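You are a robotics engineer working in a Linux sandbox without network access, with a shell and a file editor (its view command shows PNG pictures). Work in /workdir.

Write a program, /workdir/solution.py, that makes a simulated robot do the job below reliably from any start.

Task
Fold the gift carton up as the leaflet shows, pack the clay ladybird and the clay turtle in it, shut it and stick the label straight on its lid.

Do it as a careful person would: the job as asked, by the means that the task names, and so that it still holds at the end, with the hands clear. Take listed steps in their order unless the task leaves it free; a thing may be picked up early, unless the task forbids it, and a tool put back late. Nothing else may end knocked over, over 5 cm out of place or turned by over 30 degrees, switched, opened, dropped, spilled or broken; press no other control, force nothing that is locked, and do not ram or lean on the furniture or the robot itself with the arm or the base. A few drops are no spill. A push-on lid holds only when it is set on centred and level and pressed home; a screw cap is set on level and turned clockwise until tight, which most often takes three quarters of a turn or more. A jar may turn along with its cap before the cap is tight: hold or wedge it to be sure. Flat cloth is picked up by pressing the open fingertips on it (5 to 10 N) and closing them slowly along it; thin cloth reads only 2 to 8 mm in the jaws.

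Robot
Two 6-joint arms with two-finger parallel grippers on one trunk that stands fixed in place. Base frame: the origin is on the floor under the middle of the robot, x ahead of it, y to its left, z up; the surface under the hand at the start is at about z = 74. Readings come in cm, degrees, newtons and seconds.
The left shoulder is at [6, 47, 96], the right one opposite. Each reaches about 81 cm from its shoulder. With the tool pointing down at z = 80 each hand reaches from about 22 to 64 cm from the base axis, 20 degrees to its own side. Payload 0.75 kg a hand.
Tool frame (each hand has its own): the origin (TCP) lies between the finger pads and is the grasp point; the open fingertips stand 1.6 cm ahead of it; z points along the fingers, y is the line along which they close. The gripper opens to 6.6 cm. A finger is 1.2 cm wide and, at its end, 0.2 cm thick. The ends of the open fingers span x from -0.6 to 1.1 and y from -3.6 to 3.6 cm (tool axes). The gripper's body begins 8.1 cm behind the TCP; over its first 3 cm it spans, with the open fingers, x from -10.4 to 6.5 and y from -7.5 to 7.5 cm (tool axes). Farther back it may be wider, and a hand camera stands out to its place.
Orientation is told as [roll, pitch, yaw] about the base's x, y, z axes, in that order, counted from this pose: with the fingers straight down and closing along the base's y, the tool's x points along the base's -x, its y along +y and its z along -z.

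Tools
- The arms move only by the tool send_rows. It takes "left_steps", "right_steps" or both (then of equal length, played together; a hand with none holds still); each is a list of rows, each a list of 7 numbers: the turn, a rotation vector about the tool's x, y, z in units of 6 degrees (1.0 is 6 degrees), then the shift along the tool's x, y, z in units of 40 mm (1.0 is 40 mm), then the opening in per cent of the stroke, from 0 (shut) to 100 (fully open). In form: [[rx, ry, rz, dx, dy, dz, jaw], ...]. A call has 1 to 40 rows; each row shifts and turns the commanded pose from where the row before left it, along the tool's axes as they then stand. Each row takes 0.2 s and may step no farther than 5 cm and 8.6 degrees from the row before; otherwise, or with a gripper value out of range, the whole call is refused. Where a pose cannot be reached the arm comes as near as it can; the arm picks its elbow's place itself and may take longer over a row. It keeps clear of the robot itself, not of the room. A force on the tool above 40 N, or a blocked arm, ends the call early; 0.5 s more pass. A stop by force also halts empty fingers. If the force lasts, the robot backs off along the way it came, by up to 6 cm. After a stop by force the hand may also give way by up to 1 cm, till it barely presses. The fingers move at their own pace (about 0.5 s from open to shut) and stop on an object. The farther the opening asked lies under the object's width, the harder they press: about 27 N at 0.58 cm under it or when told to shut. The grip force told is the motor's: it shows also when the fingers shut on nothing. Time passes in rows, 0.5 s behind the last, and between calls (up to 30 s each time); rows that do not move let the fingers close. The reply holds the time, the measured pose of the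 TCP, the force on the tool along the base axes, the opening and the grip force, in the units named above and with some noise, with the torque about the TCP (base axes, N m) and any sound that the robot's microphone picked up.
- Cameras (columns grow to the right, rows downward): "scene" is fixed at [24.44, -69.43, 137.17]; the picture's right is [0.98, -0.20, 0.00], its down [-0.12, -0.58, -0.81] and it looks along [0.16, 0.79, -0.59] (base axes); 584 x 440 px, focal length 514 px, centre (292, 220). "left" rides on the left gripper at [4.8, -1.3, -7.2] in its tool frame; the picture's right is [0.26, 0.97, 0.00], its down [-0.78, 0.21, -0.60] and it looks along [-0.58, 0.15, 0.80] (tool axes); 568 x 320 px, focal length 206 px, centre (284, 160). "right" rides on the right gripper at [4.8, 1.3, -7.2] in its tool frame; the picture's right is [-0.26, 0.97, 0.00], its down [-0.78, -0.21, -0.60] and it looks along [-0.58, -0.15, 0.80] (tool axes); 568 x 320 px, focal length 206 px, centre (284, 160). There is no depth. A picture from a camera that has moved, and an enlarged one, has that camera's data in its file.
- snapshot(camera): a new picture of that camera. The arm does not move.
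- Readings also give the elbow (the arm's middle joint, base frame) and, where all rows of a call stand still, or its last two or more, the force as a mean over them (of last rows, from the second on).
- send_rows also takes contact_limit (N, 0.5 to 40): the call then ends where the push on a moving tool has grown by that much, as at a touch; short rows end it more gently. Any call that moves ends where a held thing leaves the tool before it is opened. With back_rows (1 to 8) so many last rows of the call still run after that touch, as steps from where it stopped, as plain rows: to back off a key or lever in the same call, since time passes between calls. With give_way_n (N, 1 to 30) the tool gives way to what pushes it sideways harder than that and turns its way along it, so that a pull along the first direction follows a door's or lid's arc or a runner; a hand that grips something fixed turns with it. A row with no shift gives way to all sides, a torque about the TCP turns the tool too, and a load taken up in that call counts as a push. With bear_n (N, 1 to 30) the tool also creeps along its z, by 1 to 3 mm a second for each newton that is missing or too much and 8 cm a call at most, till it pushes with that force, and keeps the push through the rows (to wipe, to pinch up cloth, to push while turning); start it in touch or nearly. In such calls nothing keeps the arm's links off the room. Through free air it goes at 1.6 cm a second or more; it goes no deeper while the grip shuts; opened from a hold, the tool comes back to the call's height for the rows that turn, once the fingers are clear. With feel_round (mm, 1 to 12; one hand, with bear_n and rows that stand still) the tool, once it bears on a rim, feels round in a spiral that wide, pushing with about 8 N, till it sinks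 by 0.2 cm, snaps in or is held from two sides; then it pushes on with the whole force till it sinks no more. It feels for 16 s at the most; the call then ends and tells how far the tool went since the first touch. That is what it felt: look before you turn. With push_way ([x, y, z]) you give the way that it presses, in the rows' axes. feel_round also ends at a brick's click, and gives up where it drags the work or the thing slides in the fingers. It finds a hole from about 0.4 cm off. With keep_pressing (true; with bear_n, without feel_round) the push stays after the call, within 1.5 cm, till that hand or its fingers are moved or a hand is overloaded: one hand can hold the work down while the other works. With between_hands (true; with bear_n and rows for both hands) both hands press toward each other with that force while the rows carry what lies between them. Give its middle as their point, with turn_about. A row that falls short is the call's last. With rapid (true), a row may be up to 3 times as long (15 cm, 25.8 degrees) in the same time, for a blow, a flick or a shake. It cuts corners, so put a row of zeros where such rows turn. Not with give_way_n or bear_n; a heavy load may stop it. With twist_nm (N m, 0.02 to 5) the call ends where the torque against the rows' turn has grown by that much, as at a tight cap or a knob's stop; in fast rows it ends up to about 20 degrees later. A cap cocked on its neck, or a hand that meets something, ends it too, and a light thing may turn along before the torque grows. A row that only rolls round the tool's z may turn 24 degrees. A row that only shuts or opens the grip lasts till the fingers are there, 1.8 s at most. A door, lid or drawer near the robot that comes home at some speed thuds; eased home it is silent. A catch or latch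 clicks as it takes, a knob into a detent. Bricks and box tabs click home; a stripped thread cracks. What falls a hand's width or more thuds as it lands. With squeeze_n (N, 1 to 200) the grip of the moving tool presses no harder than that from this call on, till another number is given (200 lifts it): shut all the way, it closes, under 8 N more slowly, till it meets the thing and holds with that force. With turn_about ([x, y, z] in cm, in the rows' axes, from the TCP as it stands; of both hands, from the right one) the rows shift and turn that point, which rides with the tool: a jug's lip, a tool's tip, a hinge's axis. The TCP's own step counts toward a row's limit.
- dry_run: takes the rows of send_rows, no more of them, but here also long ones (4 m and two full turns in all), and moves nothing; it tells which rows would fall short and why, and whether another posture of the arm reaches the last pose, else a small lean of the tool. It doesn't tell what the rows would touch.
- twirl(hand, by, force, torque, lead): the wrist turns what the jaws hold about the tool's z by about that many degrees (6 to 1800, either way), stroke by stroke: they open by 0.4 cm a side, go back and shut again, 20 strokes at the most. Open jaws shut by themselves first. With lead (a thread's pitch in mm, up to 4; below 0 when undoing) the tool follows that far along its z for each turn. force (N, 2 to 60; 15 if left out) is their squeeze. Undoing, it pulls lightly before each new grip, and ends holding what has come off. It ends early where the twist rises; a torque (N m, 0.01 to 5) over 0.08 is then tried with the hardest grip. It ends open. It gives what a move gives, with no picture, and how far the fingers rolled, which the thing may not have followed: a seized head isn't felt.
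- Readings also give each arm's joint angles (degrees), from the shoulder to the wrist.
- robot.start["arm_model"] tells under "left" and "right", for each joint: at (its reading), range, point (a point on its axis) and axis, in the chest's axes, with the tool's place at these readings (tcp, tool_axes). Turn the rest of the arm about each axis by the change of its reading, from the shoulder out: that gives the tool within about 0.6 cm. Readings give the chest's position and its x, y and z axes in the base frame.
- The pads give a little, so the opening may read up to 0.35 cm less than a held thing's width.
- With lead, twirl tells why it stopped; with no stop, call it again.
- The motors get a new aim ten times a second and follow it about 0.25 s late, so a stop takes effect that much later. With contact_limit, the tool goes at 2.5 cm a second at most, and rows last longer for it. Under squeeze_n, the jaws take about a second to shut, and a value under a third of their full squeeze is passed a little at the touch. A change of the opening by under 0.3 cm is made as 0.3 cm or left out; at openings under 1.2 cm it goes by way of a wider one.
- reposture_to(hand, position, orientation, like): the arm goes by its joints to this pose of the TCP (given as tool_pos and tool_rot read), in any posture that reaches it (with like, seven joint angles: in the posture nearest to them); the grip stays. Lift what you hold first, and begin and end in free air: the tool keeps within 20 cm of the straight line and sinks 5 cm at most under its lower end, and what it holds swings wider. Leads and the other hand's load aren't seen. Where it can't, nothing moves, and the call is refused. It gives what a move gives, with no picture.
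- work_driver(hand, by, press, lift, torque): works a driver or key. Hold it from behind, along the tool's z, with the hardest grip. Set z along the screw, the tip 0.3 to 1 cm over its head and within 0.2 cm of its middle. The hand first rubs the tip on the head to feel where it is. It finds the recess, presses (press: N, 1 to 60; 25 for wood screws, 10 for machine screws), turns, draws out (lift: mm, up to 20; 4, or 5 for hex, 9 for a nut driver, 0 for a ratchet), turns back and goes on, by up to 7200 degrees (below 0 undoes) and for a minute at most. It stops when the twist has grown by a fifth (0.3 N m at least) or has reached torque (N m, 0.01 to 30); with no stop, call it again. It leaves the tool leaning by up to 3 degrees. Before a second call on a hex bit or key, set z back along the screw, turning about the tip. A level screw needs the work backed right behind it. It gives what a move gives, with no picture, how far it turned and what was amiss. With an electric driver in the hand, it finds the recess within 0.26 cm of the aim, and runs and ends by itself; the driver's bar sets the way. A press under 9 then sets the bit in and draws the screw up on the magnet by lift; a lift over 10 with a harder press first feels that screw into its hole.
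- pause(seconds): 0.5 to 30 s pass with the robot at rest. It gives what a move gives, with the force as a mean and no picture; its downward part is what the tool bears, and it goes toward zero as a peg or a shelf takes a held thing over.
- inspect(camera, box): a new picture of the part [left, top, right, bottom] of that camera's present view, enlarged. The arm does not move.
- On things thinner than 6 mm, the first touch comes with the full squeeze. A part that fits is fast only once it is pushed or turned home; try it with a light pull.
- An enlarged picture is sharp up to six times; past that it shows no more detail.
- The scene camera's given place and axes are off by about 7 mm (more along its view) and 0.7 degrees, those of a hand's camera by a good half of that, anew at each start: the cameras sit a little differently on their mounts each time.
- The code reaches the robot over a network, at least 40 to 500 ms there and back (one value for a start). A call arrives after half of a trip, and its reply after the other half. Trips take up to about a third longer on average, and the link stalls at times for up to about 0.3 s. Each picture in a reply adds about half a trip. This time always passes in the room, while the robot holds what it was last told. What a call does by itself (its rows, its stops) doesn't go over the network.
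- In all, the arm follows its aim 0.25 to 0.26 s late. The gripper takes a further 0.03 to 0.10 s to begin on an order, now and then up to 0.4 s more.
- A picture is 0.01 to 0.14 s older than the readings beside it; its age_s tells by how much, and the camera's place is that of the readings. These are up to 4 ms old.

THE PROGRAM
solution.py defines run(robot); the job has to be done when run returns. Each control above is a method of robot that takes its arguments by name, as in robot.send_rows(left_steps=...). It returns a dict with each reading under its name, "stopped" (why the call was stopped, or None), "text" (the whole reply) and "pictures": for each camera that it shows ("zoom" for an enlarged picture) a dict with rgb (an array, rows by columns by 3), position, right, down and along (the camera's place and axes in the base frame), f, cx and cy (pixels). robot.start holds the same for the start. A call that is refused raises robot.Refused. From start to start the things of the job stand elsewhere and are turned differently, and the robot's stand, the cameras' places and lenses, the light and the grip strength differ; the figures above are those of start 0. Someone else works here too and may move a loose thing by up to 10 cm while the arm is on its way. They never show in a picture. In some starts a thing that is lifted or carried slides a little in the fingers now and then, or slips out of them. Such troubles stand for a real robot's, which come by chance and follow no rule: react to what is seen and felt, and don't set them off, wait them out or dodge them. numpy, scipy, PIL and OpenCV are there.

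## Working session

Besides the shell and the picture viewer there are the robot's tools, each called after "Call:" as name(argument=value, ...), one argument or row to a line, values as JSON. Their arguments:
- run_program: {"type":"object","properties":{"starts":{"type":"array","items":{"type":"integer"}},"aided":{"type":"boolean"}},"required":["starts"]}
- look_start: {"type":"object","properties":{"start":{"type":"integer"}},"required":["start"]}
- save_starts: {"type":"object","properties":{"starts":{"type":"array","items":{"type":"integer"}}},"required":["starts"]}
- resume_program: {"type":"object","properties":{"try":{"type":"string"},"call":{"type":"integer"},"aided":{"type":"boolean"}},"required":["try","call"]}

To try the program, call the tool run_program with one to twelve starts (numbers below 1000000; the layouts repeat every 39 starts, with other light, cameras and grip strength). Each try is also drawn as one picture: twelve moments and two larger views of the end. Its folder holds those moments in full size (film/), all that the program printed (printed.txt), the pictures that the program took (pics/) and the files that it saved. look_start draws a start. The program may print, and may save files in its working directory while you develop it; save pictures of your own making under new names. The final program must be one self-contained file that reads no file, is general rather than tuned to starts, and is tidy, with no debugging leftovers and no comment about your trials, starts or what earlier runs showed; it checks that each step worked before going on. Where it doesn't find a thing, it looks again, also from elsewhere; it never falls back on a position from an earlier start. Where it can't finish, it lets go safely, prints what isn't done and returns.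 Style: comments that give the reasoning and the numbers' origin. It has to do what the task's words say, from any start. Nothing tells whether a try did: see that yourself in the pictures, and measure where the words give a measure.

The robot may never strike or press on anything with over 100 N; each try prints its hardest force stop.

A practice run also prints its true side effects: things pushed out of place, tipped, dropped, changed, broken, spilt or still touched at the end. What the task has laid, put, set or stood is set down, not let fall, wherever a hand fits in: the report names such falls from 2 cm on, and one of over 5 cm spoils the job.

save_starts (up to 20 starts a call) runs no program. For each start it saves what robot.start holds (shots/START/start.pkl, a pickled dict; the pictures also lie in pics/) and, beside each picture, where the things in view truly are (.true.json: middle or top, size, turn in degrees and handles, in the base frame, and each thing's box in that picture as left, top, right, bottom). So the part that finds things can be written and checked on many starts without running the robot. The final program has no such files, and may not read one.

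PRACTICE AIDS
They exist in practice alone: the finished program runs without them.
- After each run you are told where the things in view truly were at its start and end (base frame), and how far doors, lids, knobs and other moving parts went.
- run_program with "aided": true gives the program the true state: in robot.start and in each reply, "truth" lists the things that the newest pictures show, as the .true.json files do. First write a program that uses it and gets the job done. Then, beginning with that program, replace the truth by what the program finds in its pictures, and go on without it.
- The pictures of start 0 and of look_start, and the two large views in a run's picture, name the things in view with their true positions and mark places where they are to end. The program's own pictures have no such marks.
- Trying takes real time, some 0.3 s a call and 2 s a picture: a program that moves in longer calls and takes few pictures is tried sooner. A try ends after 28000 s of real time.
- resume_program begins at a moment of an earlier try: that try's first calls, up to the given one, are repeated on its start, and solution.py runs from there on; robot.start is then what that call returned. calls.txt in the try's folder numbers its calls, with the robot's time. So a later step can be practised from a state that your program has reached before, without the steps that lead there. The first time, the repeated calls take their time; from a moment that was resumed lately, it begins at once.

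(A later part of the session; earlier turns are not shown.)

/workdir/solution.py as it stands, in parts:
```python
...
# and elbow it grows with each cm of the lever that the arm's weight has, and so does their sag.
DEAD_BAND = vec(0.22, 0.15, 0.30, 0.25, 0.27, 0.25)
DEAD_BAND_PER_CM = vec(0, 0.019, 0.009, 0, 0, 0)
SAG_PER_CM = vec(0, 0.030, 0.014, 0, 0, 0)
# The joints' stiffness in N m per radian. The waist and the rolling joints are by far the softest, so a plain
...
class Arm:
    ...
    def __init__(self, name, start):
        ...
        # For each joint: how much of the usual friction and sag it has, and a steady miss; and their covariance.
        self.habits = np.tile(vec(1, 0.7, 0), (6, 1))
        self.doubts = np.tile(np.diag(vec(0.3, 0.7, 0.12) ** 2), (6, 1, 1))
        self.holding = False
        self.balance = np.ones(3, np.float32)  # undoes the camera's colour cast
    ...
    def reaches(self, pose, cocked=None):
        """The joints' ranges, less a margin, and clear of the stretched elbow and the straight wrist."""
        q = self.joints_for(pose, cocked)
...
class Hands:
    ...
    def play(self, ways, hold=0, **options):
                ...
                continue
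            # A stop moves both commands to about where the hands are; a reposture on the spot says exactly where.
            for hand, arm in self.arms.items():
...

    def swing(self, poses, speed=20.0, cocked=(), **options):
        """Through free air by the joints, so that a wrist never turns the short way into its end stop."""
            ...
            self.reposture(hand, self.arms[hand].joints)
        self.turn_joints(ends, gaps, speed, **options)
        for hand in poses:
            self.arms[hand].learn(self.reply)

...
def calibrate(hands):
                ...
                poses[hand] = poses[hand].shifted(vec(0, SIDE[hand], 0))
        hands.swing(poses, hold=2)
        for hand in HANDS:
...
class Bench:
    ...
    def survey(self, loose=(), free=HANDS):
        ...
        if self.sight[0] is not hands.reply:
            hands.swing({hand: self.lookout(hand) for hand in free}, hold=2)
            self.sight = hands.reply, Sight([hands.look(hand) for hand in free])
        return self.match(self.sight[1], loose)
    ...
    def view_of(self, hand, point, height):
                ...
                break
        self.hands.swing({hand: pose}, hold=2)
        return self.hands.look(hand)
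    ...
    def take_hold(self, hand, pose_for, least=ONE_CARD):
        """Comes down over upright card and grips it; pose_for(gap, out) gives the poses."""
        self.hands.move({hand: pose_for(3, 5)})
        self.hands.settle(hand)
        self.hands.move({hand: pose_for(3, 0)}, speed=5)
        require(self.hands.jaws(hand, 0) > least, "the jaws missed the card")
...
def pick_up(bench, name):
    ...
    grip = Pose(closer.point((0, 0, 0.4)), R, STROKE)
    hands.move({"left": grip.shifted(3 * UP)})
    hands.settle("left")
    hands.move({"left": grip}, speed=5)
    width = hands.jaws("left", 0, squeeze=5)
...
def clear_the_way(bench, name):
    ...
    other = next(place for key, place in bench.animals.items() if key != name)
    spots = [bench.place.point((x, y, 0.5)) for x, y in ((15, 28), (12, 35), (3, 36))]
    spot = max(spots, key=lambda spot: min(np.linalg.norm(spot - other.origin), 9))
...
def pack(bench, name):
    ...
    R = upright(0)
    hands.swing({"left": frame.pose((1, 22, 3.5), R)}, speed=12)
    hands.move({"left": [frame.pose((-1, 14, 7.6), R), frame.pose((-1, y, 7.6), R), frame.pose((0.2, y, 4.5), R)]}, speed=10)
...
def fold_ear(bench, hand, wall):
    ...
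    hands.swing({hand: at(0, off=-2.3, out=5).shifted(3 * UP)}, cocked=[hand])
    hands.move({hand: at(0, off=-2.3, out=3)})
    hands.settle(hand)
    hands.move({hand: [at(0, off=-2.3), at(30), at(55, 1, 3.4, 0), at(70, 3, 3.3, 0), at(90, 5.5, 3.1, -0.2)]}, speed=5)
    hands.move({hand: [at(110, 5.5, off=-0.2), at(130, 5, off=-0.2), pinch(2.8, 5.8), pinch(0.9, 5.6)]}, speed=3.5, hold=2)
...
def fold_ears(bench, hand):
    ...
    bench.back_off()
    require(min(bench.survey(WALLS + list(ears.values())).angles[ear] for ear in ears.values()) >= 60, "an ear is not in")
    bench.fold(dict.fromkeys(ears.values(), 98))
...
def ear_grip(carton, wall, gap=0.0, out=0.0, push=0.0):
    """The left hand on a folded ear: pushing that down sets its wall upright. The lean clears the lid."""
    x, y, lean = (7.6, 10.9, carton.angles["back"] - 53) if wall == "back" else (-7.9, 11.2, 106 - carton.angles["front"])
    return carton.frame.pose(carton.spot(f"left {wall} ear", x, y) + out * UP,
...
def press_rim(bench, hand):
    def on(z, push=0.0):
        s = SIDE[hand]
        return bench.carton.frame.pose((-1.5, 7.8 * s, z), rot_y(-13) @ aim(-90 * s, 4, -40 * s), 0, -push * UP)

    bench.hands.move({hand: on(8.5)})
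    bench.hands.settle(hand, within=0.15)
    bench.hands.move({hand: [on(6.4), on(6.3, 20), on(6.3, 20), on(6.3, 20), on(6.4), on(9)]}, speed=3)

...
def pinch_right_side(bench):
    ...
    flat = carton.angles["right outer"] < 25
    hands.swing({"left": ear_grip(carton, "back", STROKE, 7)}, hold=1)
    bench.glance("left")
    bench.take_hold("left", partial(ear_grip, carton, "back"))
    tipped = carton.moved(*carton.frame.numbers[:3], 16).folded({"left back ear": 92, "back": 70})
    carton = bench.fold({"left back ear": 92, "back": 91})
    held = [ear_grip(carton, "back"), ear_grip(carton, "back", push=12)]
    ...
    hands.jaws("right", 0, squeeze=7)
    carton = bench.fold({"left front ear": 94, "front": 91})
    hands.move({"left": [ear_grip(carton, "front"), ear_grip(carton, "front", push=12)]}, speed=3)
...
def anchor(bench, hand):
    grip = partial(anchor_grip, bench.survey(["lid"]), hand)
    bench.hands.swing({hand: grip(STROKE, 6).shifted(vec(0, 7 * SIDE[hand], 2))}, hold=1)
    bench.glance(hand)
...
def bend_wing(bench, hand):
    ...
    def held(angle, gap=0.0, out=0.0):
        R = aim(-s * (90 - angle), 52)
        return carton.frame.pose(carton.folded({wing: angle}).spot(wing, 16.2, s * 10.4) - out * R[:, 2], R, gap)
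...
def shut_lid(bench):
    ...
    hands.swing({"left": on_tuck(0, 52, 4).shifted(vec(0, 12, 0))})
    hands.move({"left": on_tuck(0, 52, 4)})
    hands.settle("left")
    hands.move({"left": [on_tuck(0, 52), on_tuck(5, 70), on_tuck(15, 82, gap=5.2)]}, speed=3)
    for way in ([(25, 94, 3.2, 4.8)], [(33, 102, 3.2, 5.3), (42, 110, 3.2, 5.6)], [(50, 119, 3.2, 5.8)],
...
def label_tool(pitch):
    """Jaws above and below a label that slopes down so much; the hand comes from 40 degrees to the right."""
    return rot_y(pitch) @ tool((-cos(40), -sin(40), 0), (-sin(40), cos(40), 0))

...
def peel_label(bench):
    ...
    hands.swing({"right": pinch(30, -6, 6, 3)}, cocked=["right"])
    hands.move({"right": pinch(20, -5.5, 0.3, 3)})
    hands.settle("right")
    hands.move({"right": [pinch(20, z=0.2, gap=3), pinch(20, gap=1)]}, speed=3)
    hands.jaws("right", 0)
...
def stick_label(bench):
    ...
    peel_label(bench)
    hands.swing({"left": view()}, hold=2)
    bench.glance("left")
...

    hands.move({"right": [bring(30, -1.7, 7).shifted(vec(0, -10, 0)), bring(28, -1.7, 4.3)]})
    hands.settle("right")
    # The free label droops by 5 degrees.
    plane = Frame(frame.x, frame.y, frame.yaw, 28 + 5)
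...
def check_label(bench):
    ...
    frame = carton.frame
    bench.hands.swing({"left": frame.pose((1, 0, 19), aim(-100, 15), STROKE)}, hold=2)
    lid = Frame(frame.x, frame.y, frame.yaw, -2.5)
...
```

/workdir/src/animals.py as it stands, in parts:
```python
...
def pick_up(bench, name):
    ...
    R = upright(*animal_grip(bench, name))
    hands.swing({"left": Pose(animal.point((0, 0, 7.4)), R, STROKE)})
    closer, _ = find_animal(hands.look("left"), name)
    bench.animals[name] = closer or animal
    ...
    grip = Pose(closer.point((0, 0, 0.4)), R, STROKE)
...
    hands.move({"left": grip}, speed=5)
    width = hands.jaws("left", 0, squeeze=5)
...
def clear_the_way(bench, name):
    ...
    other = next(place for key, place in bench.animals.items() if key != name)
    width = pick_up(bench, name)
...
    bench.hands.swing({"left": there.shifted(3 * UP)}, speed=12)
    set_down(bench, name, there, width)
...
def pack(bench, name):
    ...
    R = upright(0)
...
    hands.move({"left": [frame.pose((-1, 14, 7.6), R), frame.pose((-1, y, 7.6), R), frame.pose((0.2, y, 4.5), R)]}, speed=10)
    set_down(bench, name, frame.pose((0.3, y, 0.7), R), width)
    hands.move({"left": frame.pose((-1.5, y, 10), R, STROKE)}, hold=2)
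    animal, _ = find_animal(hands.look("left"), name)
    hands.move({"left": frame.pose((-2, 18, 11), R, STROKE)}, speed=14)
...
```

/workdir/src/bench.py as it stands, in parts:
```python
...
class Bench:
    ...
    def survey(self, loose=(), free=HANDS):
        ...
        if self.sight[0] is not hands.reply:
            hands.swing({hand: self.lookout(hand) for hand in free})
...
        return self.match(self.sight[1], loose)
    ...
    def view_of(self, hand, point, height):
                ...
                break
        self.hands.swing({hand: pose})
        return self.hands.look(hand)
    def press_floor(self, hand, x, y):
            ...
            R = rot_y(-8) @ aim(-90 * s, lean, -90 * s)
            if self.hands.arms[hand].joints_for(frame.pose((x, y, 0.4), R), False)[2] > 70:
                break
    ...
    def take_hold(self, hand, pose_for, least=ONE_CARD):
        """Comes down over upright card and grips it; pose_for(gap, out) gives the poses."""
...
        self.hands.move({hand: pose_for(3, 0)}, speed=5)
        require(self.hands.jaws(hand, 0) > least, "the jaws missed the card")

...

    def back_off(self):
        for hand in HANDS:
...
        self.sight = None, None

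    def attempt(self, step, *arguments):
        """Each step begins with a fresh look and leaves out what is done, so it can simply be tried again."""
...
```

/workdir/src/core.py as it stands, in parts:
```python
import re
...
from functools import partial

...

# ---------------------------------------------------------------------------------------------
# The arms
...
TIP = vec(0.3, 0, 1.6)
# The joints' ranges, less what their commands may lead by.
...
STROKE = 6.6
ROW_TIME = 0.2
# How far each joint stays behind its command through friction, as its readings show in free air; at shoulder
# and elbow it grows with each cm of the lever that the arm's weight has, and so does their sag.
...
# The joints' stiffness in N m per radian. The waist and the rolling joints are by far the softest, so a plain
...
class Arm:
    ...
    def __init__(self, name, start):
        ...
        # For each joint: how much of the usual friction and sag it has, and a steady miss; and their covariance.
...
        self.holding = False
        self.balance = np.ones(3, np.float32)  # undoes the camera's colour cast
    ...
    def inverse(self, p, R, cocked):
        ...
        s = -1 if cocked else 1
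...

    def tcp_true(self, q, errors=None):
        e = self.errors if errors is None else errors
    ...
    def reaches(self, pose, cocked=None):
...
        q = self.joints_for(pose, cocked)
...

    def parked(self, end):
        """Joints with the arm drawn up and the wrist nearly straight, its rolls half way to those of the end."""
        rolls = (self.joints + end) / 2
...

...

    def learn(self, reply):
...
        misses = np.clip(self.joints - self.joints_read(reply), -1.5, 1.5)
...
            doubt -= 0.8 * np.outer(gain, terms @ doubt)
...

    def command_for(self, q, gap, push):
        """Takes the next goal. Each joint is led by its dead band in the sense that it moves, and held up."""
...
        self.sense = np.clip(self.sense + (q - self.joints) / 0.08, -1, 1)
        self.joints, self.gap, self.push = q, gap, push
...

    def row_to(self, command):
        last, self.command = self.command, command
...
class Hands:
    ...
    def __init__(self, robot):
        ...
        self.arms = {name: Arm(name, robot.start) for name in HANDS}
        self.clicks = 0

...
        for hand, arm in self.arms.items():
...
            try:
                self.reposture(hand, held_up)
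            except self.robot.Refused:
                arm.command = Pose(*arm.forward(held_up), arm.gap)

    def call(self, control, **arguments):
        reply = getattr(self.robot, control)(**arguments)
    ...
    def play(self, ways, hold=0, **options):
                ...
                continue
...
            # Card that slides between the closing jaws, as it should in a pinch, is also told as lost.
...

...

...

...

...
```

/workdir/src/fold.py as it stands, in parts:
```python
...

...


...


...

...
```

```bash
cd /workdir/src; cat > ed.py <<'EOF'
def sub(f,*pairs):
    f='/workdir/src/'+f; s=open(f).read()
    for a,b in zip(pairs[::2],pairs[1::2]):
        if isinstance(a,tuple):
            assert s.count(a[0])==1,(f,a[0],s.count(a[0])); i=s.index(a[0]); j=s.index(a[1],i) if a[1] else len(s); s=s[:i]+b+s[j:]
        else:
            assert s.count(a)==1,(f,a,s.count(a)); s=s.replace(a,b)
    open(f,'w').write(s)
EOF
python3 - <<'EOF'
from ed import sub
sub('core.py',
'DEAD_BAND = vec(0.22, 0.15, 0.30, 0.25, 0.27, 0.25)\nDEAD_BAND_PER_CM = vec(0, 0.019, 0.009, 0, 0, 0)\nSAG_PER_CM = vec(0, 0.030, 0.014, 0, 0, 0)',
'DEAD_BAND = vec(0.11, 0.14, 0.20, 0.18, 0.18, 0.20)\nDEAD_BAND_PER_CM = vec(0, 0.017, 0.007, 0, 0, 0)\nSAG_PER_CM = vec(0, 0.028, 0.014, 0, 0, 0)',
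'STROKE = 6.6\n','# The joints\' ranges, less what their commands may lead by.\nLOWEST, HIGHEST = vec(-170, -100, 15, -168, -102, -170), vec(170, 68.5, 174, 168, 123, 170)\nSTROKE = 6.6\n',
'''        self.habits = np.tile(vec(1, 0.7, 0), (6, 1))
        self.doubts = np.tile(np.diag(vec(0.3, 0.7, 0.12) ** 2), (6, 1, 1))
''','''        self.habits = np.tile(vec(1, 1, 0), (6, 1))
        self.doubts = np.tile(np.diag(vec(0.25, 0.3, 0.12) ** 2), (6, 1, 1))
        self.lead = np.zeros(6)
''',
'''        return vec(waist, shoulder, elbow,
                   atan2(s * M[1, 2], s * M[0, 2]), s * acos(M[2, 2]), atan2(s * M[2, 1], -s * M[2, 0]))
''','''        # A roll just past half a turn is counted on the side from which each hand comes to it in this job.
        seam = 180 - 15 * SIDE[self.name]
        roll = (atan2(s * M[2, 1], -s * M[2, 0]) + seam) % 360 - seam
        return vec(waist, shoulder, elbow, atan2(s * M[1, 2], s * M[0, 2]), s * acos(M[2, 2]), roll)
''',
('        """The joints\' ranges, less a margin','\n    def parked'),'''        """Within the joints' ranges, and clear of the stretched elbow and the straight wrist."""
        q = self.joints_for(pose, cocked)
        return np.all((LOWEST < q) & (q < HIGHEST)) and q[2] > 25 and abs(q[4]) > 10
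''',
('    def learn(self, reply):','    def row_to'),'''    def forget_place(self):
        """The steady miss belongs to a posture; after a long way it is as unknown as at first."""
        self.habits[:, 2] = self.doubts[:, 2, :] = self.doubts[:, :, 2] = 0
        self.doubts += np.diag(vec(0.04, 0.03, 0.15) ** 2)

    def learn(self, reply):
        """At rest in free air: a Kalman step on the habits, where a joint's rest scatters by 0.12 degrees."""
        misses = np.clip(self.joints - self.joints_read(reply), -1.5, 1.5)
        for terms, needed, habit, doubt in zip(self.lag_terms(), self.lead + misses, self.habits, self.doubts):
            gain = doubt @ terms / (terms @ doubt @ terms + 0.12 ** 2)
            habit += gain * (needed - terms @ habit)
            doubt -= 0.8 * np.outer(gain, terms @ doubt)
        return misses

    def command_for(self, q, gap, push):
        """Takes the next goal. Each joint is led by its dead band in the sense that it moves, and held up."""
        q = np.clip(q, LOWEST, HIGHEST)
        self.sense = np.clip(self.sense + (q - self.joints) / 0.08, -1, 1)
        self.joints, self.gap, self.push = q, gap, push
        self.lead = (self.lag_terms() * self.habits).sum(1)
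        return Pose(*self.forward(np.clip(q + self.lead + self.wind_up(q, push), LOWEST - 1, HIGHEST + 1)), gap)

''',
'''        self.clicks = 0

    def call''','''        self.clicks = 0

    def pin_commands(self):
        """Rows count from the last command, which is only roughly known at the start and after a stop."""
        for hand, arm in self.arms.items():
            held_up = arm.joints_read(self.reply) + (arm.lag_terms() * arm.habits)[:, 1:].sum(1)
            try:
                self.reposture(hand, held_up)
            except self.robot.Refused:
                arm.command = Pose(*arm.forward(held_up), arm.gap)

    def call''',
('            # A stop moves both commands','            # Card that slides'),'            self.pin_commands()\n',
'def swing(self, poses, speed=20.0, cocked=(), **options):','def swing(self, poses, speed=20.0, cocked=()):',
'''        self.turn_joints(ends, gaps, speed, **options)
        for hand in poses:
''','''        self.turn_joints(ends, gaps, speed, hold=3)
        for hand in poses:
            self.arms[hand].forget_place()
''',
('    def settle(self','    def look('),'''    def settle(self, poses, within=0.2):
        """A move in free air, then a nudge for each joint that misses, till the fingertips are on their goal."""
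        self.move(poses, hold=2)
        for _ in range(3):
            off = [hand for hand in poses if np.linalg.norm(self.lag(hand)) > within]
            if not off:
                return
            for hand in off:
                arm = self.arms[hand]
                misses = arm.learn(self.reply)
                arm.sense = np.where(abs(misses) > 0.08, np.sign(misses), arm.sense)
            self.move({hand: self.goal(hand) for hand in off}, hold=1)

''')
sub('see.py','hands.swing(poses, hold=2)','hands.swing(poses)','''    frame = find_blank([Camera(picture)''','''    hands.pin_commands()
    frame = find_blank([Camera(picture)''')
sub('bench.py','for hand in free}, hold=2)','for hand in free})','swing({hand: pose}, hold=2)','swing({hand: pose})',
'''            self.sight = hands.reply, Sight([hands.look(hand) for hand in free])''','''            sight = Sight([hands.look(hand) for hand in free])
            self.sight = hands.reply, sight''',
'''        self.hands.move({hand: pose_for(3, 5)})
        self.hands.settle(hand)
''','''        self.hands.settle({hand: pose_for(3, 5)})
''',
('    def back_off','    def attempt'),'''    def let_go(self, hand):
        """Opens a little and leaves backwards and upwards in the plane of the jaws, so that card slides out of them."""
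        goal = self.hands.goal(hand)
        eased = goal.opened(min(max(goal.gap, self.hands.pose(hand).gap) + 2.5, STROKE))
        out = eased.shifted(11 * unit(0.7 * (UP - goal.R[:, 1] * goal.R[2, 1]) - goal.R[:, 2]))
        self.hands.arms[hand].holding = False
        self.hands.move({hand: [goal.opened(goal.gap), eased, out, out.shifted(vec(0, 4 * SIDE[hand], 4))]}, speed=7)

    def back_off(self):
        for hand in HANDS:
            if self.hands.goal(hand).p[2] < BOARD + 18:
                with suppress(Upset):
                    self.let_go(hand)
        self.sight = None, None

''')
sub('core.py','import re\n','import re\nfrom contextlib import suppress\n')
sub('animals.py','R, STROKE)}, hold=2)\n    closer','R, STROKE)})\n    closer',
'''    hands.move({"left": grip.shifted(3 * UP)})
    hands.settle("left")
''','''    hands.settle({"left": grip.shifted(3 * UP)})
''',
'frame.pose((1, 22, 3.5), R)','frame.pose((1, 27, 3.5), R)',
('    spots = [bench.place','    bench.hands.swing({"left": there'),'''    width = pick_up(bench, name)
    arm = bench.hands.arms["left"]
    spots = [Pose(bench.place.point((x, y, 0.5)), rot_z(turn) @ arm.goal.R)
             for turn in (0, 30, -30, 60, -60) for x, y in ((15, 28), (13, 35), (20, 22), (5, 36))]
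    there = max(spots, key=lambda spot: min(np.linalg.norm(spot.p - other.origin), 9) + 9 * arm.reaches(spot))
''')
sub('fold.py',
('def pry_up_back_wall','# ----------------'),'''def floor_holder(bench, z=0.4, push=(0, 0, 0)):
    """The left hand's shut fingertips on the floor, turned to keep its body off the stand and the rising lid."""
    frame, arm = bench.carton.frame, bench.hands.arms["left"]
    middle = frame.point((1.5, 1, 0))
    lean = np.interp(np.linalg.norm((middle - arm.shoulder)[:2]), (40, 62), (8, 28))
    return frame.pose((1.5, 1, z), aim(arm.heading_to(middle), lean, 35), 0, push)


def at_ear_edge(carton, angle, push=0.0, out=0.0, lift=0.0, x=7.8):
    """The right hand's lower fingertip at the cut edge of the right back ear, pushing along the ear and lifting it."""
    point = carton.folded({"right back ear": angle}).spot("right back ear", x, -12.6 - out, 0.03)
    return finger(carton.frame, point, aim(72, 60, 90), STROKE, -UP, rot_x(-angle) @ vec(0, push, lift))


def bend_ear_up(bench):
    """Flat card offers no grip, but a fingertip that pushes on its cut edge with 7 N can lift it by friction."""
    hands, edge = bench.hands, partial(at_ear_edge, bench.carton)
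    hands.move({"right": [edge(0, out=0.6), edge(0, lift=-1), edge(0, 7, lift=-2)],
                "left": [hands.goal("left")] * 2 + [floor_holder(bench, push=(0, -3, -24))]}, speed=2)
    boost = 0.0
    for angle in (14, 28, 42, 44, 44):
        goal = edge(angle, 7, lift=min(angle / 10, 2))
        hands.move({"right": Pose(goal.p + boost * UP, goal.R, goal.gap, goal.push)}, speed=2, hold=1)
        behind = goal.p - hands.pose("right").p
        require(behind @ bench.carton.frame.R[:, 1] > -1.5, "the finger slipped off the ear's edge")
        if angle > 40 and behind[2] < 0.2:
            break
        boost += 0.7 * behind[2]
    hands.move({"right": [edge(35, 2), edge(30, out=0.8), edge(10, out=0.8)], "left": floor_holder(bench, push=-24 * UP)}, speed=3)


def pry_up_back_wall(bench):
    """Under its bent ear the right hand's lower finger wedges the wall up, and rolls into a grip on it."""
    hands, carton = bench.hands, bench.carton.folded({"back": 0})
    frame, edge, holder = carton.frame, partial(at_ear_edge, carton), partial(floor_holder, bench)
    raised = carton.folded({"back": 62, "right back ear": 0})
    flat = aim(72, 62, 90)
    roll = turn_of(flat.T @ frame.R.T @ wall_grip(raised, "back").R)

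    def wedge(angle):
        late = np.interp(angle, (20, 62), (0, 1))
        point = carton.folded({"back": angle}).spot("back", 9.8 - 0.6 * late, -7.3 + 0.8 * late, 0.05 - 0.003 * angle)
        lift, push = 0.2 * min(angle, 20), 8 * max(0, 1 - angle / 20)
        return finger(frame, point, flat @ rot_vec(np.interp(angle, (15, 62), (0, 1)) * roll), STROKE,
                      (sin(angle), 0, -cos(angle)), (-lift * sin(angle), push, lift * cos(angle)))

    hands.swing({"right": edge(0, out=1).shifted(8 * UP), "left": holder(5)}, cocked=["right"])
    bench.glance("right")
    bench.carton = carton
    hands.settle({"right": edge(0, out=1).shifted(1.5 * UP), "left": holder(1.5)}, within=0.15)
    hands.move({"left": [holder(), holder(push=-24 * UP)]}, speed=3)
    if carton.angles["right back ear"] < 12:
        bend_ear_up(bench)
    hands.move({"right": [edge(0, out=0.6, lift=-1), edge(0, 1, out=-1, x=8.5)]}, speed=3)
    hands.move({"right": [wedge(0).shifted(frame.R @ vec(-0.3, -1.6, 0)), wedge(0)],
                "left": [hands.goal("left"), holder(push=(0, -4, -24))]}, speed=3)
    for angles in ((5, 10, 15, 20), (30, 40, 50, 62)):
        hands.move({"right": [wedge(angle) for angle in angles], "left": holder(push=-24 * UP)}, speed=3)
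    hands.move({"right": wall_grip(raised, "back")}, speed=2, hold=2)
    require(hands.pose("right").gap > ONE_CARD, "the jaws missed the back wall")
    bench.carton = raised
    hands.move({"left": [holder(), holder(8), holder(10).shifted(vec(-2, 6, 0))]})


def take_back_wall(bench):
    """A wall that already stands part way is simply taken from the side."""
    hands, grip = bench.hands, partial(wall_grip, bench.carton, "back")
    hands.swing({"right": grip(STROKE, 7).shifted(8 * UP)}, cocked=["right"])
    hands.move({"right": [grip(STROKE, 4).shifted(2 * UP), grip(STROKE)]}, speed=5)
    hands.move({"right": grip()}, speed=2, hold=2)
    require(hands.pose("right").gap > ONE_CARD, "the jaws missed the back wall")


def overfold_walls(bench):
    """In the air, each hand rolls its wall to the crease's stop (135 degrees; the grips give by 15 more)."""
    hands, start, place = bench.hands, bench.carton, bench.place
    front = max(start.angles["front"] - 5, 0)

    def stage(back, front, tilt, lift, yaw, x=39.0, y=place.y):
        """39 cm out, the hands' bodies clear the robot's stand."""
        return Carton(Frame(x, y, yaw, tilt, lift), {"back": back, "front": front})

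    hands.swing({"left": place.pose((0, 20, 25), aim(-70, 35), STROKE)})
    # First out from under the stand's overhang, then up, and round so that the front wall faces the left hand.
    clear = start.frame.yaw, max(start.frame.x, 33), start.frame.y
    now = [34, front, 8, 10, -20, 39, min(place.y, 9)]
    stages = stage(start.angles["back"], 0, 0, 1, *clear), stage(40, 0, -15, 5, *clear), stage(34, 0, 0, 10, *clear), stage(*now)
    hands.move({"right": [wall_grip(carton, "back") for carton in stages]}, speed=4, hold=2)
    require(hands.pose("right").gap > ONE_CARD, "the blank slipped out")
    # The blank sits up to 1 cm off in the first grip; the right hand makes that good.
    seen = Sight([hands.look("left")]).placed(stage(*now), 1.0)
    amends = np.clip(wall_grip(stage(*now), "front").p - wall_grip(seen, "front").p, -2, 2) * vec(1, 0.5, 0)
    hands.move({"right": hands.goal("right").shifted(amends)})
    hands.swing({"left": wall_grip(stage(*now), "front", STROKE, 8)}, cocked=["left"])
    hands.move({"left": wall_grip(stage(*now), "front", STROKE)}, speed=5)
    hands.move({"left": wall_grip(stage(*now), "front")}, speed=2, hold=2)

    def both_to(*goals):
        stages = []
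        for goal in goals:
            goal = [*goal, *now[len(goal):]]
            stages += [stage(*numbers) for numbers in np.linspace(now, goal, 7)[1:]]
            now[:] = goal
        hands.move({"left": [wall_grip(carton, "front") for carton in stages],
                    "right": [wall_grip(carton, "back").shifted(amends) for carton in stages]}, speed=4)

    # The card takes its set over some seconds.
    both_to((34, 80, 0, 10, -15), (34, 150, -4, 10, -5))
    hands.call("pause", seconds=10)
    both_to((34, 75, -4, 10, -5), (90, 72, 15, 7, 0), (150, 68, 55, 6, 0))
    hands.call("pause", seconds=10)
    both_to((82, 84, 0, 6, 0), (78, 82, 0, 5, 0, place.x, place.y), (78, 82, 0, 0))
    bench.carton = stage(*now)
    bench.back_off()


def fold_walls(bench):
    carton = bench.survey(WALLS + ["right back ear", "lid"])
    x, y, yaw = carton.frame.numbers[:3]
    if not (27 < x < 41 and -7 < y < 17 and abs(yaw) < 8):
        drag(bench, 0.4, bench.place)
    if carton.angles["back"] < 25:
        pry_up_back_wall(bench)
    else:
        take_back_wall(bench)
    overfold_walls(bench)
    angles = bench.survey(WALLS + ["lid"]).angles
    require(min(angles[wall] for wall in WALLS) > 62, "a wall does not stand")


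''',
'''    hands.move({hand: at(0, off=-2.3, out=3)})
    hands.settle(hand)
''','''    hands.settle({hand: at(0, off=-2.3, out=3)})
''',
'''    require(min(bench.survey(WALLS + list(ears.values())).angles[ear] for ear in ears.values()) >= 60, "an ear is not in")''',
'''    angles = bench.survey(WALLS + list(ears.values())).angles
    require(min(angles[ear] for ear in ears.values()) >= 60, "an ear is not in")''',
'(-7.9, 11.2, 106 - carton.angles["front"])','(-9.0, 10.9, 116 - carton.angles["front"])',
'''"inner", -2, s * r, off),
                  rot_y(angle / 8 - 12) @ aim(-90 * s, lean, 90 * s), 4, (0, s, 0))'''.replace('"inner"','" inner"'),
'''" inner", -2.4, s * r, off),
                  rot_y(angle / 8 - 12) @ aim(-82 * s, lean, 90 * s), 4, (0, s, 0))''',
'aim(-90 * s, 4, -40 * s)','aim(-90 * s, 4, -65 * s)',
'''    bench.hands.move({hand: on(8.5)})
    bench.hands.settle(hand, within=0.15)
''','''    bench.hands.settle({hand: on(8.5)}, within=0.15)
''',
'STROKE, 7)}, hold=1)','STROKE, 7)})','{"left back ear": 92, "back": 70}','{"left back ear": 85, "back": 70}','{"left back ear": 92, "back": 91}','{"left back ear": 85, "back": 91}',
'"left front ear": 94','"left front ear": 98')
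sub('lid.py','vec(0, 7 * SIDE[hand], 2))}, hold=1)','vec(0, 7 * SIDE[hand], 2))})',
'''    hands.settle("left")
    hands.move({"left": held(0, 6)})''','''    hands.move({"left": held(0, 6)})''',
'R = aim(-s * (90 - angle), 52)','# Flat while the hand passes the forearm\'s line, steeper where it comes over the other hand.\n        R = aim(-s * (90 - angle), np.interp(angle, (55, 92), (68, 52)))',
'    hands.settle(hand)\n','',
'''    hands.move({"left": on_tuck(0, 52, 4)})
    hands.settle("left")
''','''    hands.settle({"left": on_tuck(0, 52, 4)})
''',
'''    hands.move({"right": pinch(20, -5.5, 0.3, 3)})
    hands.settle("right")
''','''    hands.settle({"right": pinch(20, -5.5, 0.3, 3)})
''',
'hands.swing({"left": view()}, hold=2)','hands.swing({"left": view()})',
'''    hands.move({"right": [bring(30, -1.7, 7).shifted(vec(0, -10, 0)), bring(28, -1.7, 4.3)]})
    hands.settle("right")
''','''    hands.settle({"right": [bring(30, -1.7, 7).shifted(vec(0, -10, 0)), bring(28, -1.7, 4.3)]})
''',
'aim(-100, 15), STROKE)}, hold=2)','aim(-100, 15), STROKE)})',
'comes from 40 degrees','comes from 50 degrees','tool((-cos(40), -sin(40), 0), (-sin(40), cos(40), 0))','tool((-cos(50), -sin(50), 0), (-sin(50), cos(50), 0))')
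sub('dry.py',"for m in ('look','call','settle')","Sight.placed=lambda S,k,*a:k\nfor m in ('look','call')","q,g,push=way[min(i,len(way)-1)]\n","q,g,push=way[min(i,len(way)-1)]\n","172-abs(q[5])","182-abs(q[5])")
EOF
python3 dry.py 11 25 18 9 27 4 0 12 29| grep -v "^[a-z_]*:[0-9]* \([lr].[a-z0-9]*/stand 0[^;]*;* *\)*$"
```

```text
Traceback (most recent call last):
  File "/workdir/src/dry.py", line 83, in <module>
    for _,step,*a in env.STEPS: ST['held']=None; step(B,*a)
                                                 ~~~~^^^^^^
  File "animals.py", line 111, in clear_the_way
    bench.animals[name] = Frame(*spot[:2], 0)
                                 ^^^^
NameError: name 'spot' is not defined. Did you mean: 'spots'?
```

```bash
cd /workdir/src; sed -i 's/Frame(\*spot\[:2\], 0)/Frame(*there.p[:2], 0)/' animals.py; cat > d.sh <<'EOF'
python3 dry.py "$@" 2>&1 | grep -v "^[a-z_]*:[0-9]* \([lr].[a-z0-9]*/stand -\?0[^;]*;* *\)*$"
EOF
chmod +x d.sh; ./d.sh 11 25 18 9 27 4 0 12 29
```

```text
both_to:125 l.rail/stand 0.2@12x9; r.rail/feeder -0.6@4x2; r.d405/feeder -0.1@4x2
let_go:106 l.rail/stand 0.2@0x9; l.rail/r.rail 0.4@12x9; r.d405/feeder -0.9@27x5; r q5 -12.7@27x2; r.rail/board 0.7@27x2; r JUMP -357.1@27x2; r.cam/feeder 0.5@27; r.d405/label 0.4@4
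fold_ear:170 l.rail/stand -1.4@12x9; r.rail/stand -1.4@0x9; r.rail/feeder -1.8@4x6; r.cam/feeder 0.1@27x4; r.wrist/feeder -0.2@4x5; r.f-/feeder -0.3@4; r.wrist/label 0.5@4
fold_ear:171 l.rail/stand -1.5@25x9; r.rail/stand -1.5@9x9; r.rail/feeder -2.1@4x5; r.wrist/feeder -0.8@4x5; r.f-/feeder 0.3@4; r.wrist/label 0.2@4
roll_side:257 r.d405/stand 0.1@12x9; l.rail/r.rail 0.4@9x9; l.d405/stand 0.1@12x9
pinch_right_side:315 l.cam/stand 0.4@12x9; l.rail/r.rail 0.5@11x9
pinch_right_side:316 r.d405/stand 0.2@4x9; l.rail/r.rail 0.5@11x9
pinch_right_side:319 l.rail/r.rail 0.5@0x9
pinch_right_side:321 r.d405/stand 0.2@9x9; l.rail/r.rail 0.5@0x9
latch_side:283 l.d405/stand 0.3@4x9; r.d405/stand 0.3@11x9; l.rail/r.rail 0.6@12x9
press_rim:272 l.rail/r.rail 0.3@12x9
press_rim:273 l.rail/r.rail 0.3@9x9
peel_label:177 r.f+/feeder 0.5@4x9; r.f+/label 0.2@4x9; r.f-/label -0.0@27x9; r.wrist/stand -1.1@9x5
peel_label:181 r.f+/feeder 0.6@29x9; r.f+/label 0.1@4x9; r.f-/label -0.5@0x9; r.wrist/stand -0.4@9x5
peel_label:176 r.rail/stand -0.1@9x5; r.wrist/stand -1.3@9x5
overfold_walls:109 r.rail/feeder -0.6@4x2; r q1 -3.9@4; r q2lo -0.3@4
overfold_walls:114 r.rail/feeder -0.6@4x2
overfold_walls:115 l.f-/carton 0.3@27
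press_floor:91 r q5 -9.3@27x2; r.rail/board 0.7@4x2
fold_ear:174 r.cam/feeder 0.5@27
roll_side:254 l q5 -5.0@4x2
roll_side:255 l q5 -8.0@4x2
pick_up:77 l.f+/stand 0.4@0; l.rail/stand 0.2@0
pack:122 l.d405/carton -1.4@29
t 710.2000000000007
```

```bash
cd /workdir/src; python3 - <<'EOF'
from ed import sub
sub('bench.py','False)[2] > 70:','False)[2] > 55:','unit(0.7 * (UP','unit(1.5 * (UP')
sub('fold.py','now = [34, front, 8, 10, -20, 39, min(place.y, 9)]','now = [34, front, 8, 12, -18, 39, min(place.y, 10.5)]','stage(34, 0, 0, 10, *clear)','stage(34, 0, 0, 11, *clear)',
'(34, 80, 0, 10, -15), (34, 150, -4, 10, -5)','(34, 80, 0, 12, -13), (34, 150, -4, 12, -5)','(34, 75, -4, 10, -5), (90, 72, 15, 7, 0), (150, 68, 55, 6, 0)','(34, 75, -4, 12, -5), (90, 72, 15, 9, 0), (150, 68, 55, 7, 0, 39, place.y)',
'out * vec(0, 0.8 * s, 0.8)','out * vec(0, 0.55 * s, 0.9)','aim(-90 * s, 58, d * s * np.interp(angle, (30, 90), (25, 0)))','aim(-90 * s, 55, d * s * np.interp(angle, (30, 90), (25, 0)))','aim(-90 * s, 58), gap','aim(-90 * s, 55), gap')
sub('lid.py','np.clip(frame.y, 0, 12.5), 0)','np.clip(frame.y + 1.5, 0, 13.5), 0)','comes from 50','comes from 55','tool((-cos(50), -sin(50), 0), (-sin(50), cos(50), 0))','tool((-cos(55), -sin(55), 0), (-sin(55), cos(55), 0))','pinch(20, -5.5, 0.3, 3)','pinch(24, -5, 0.3, 3)')
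sub('animals.py','''    hands.swing({"left": frame.pose((1, 27, 3.5), R)}, speed=12)''','''    aside = 25 - frame.local(hands.goal("left").p)[1]
    if aside > 0:  # the hand's body would hit the lid as it turns
        hands.move({"left": hands.goal("left").shifted(aside * frame.R[:, 1])})
    hands.swing({"left": frame.pose((3, 25, 3.5), R)}, speed=12)''')
EOF
./d.sh 11 25 18 9 27 4 0 12 29 | grep -v "l.rail/r.rail"; ./build.sh
```

```text
both_to:125 l.rail/stand 0.2@18x9; r.d405/feeder 0.4@4
fold_ear:170 l.rail/stand -1.1@11x9; r.rail/stand -1.1@27x9; r.rail/feeder -0.5@4
fold_ear:171 l.rail/stand -1.6@0x9; r.rail/stand -1.3@12x9; r.rail/feeder -0.6@4; r.wrist/feeder 0.3@4
peel_label:177 r.f+/feeder 0.5@27x9; r.f+/label 0.2@27x9; r.f-/label -0.0@4x9; r.wrist/stand -0.4@9x5
peel_label:181 r.f+/feeder 0.6@0x9; r.f+/label 0.1@4x9; r.f-/feeder 0.6@0x9; r.f-/label -0.5@12x9; r.wrist/stand 0.0@9x5
press_floor:91 l q5 -1.3@4x2
roll_side:254 l q5 -8.0@4x2
roll_side:255 l q5 -11.2@4x3
overfold_walls:109 r q1 -2.7@4
pick_up:77 l.f+/stand 0.4@0; l.rail/stand 0.2@0
pack:125 l.d405/carton 0.4@29
t 713.0000000000009
```

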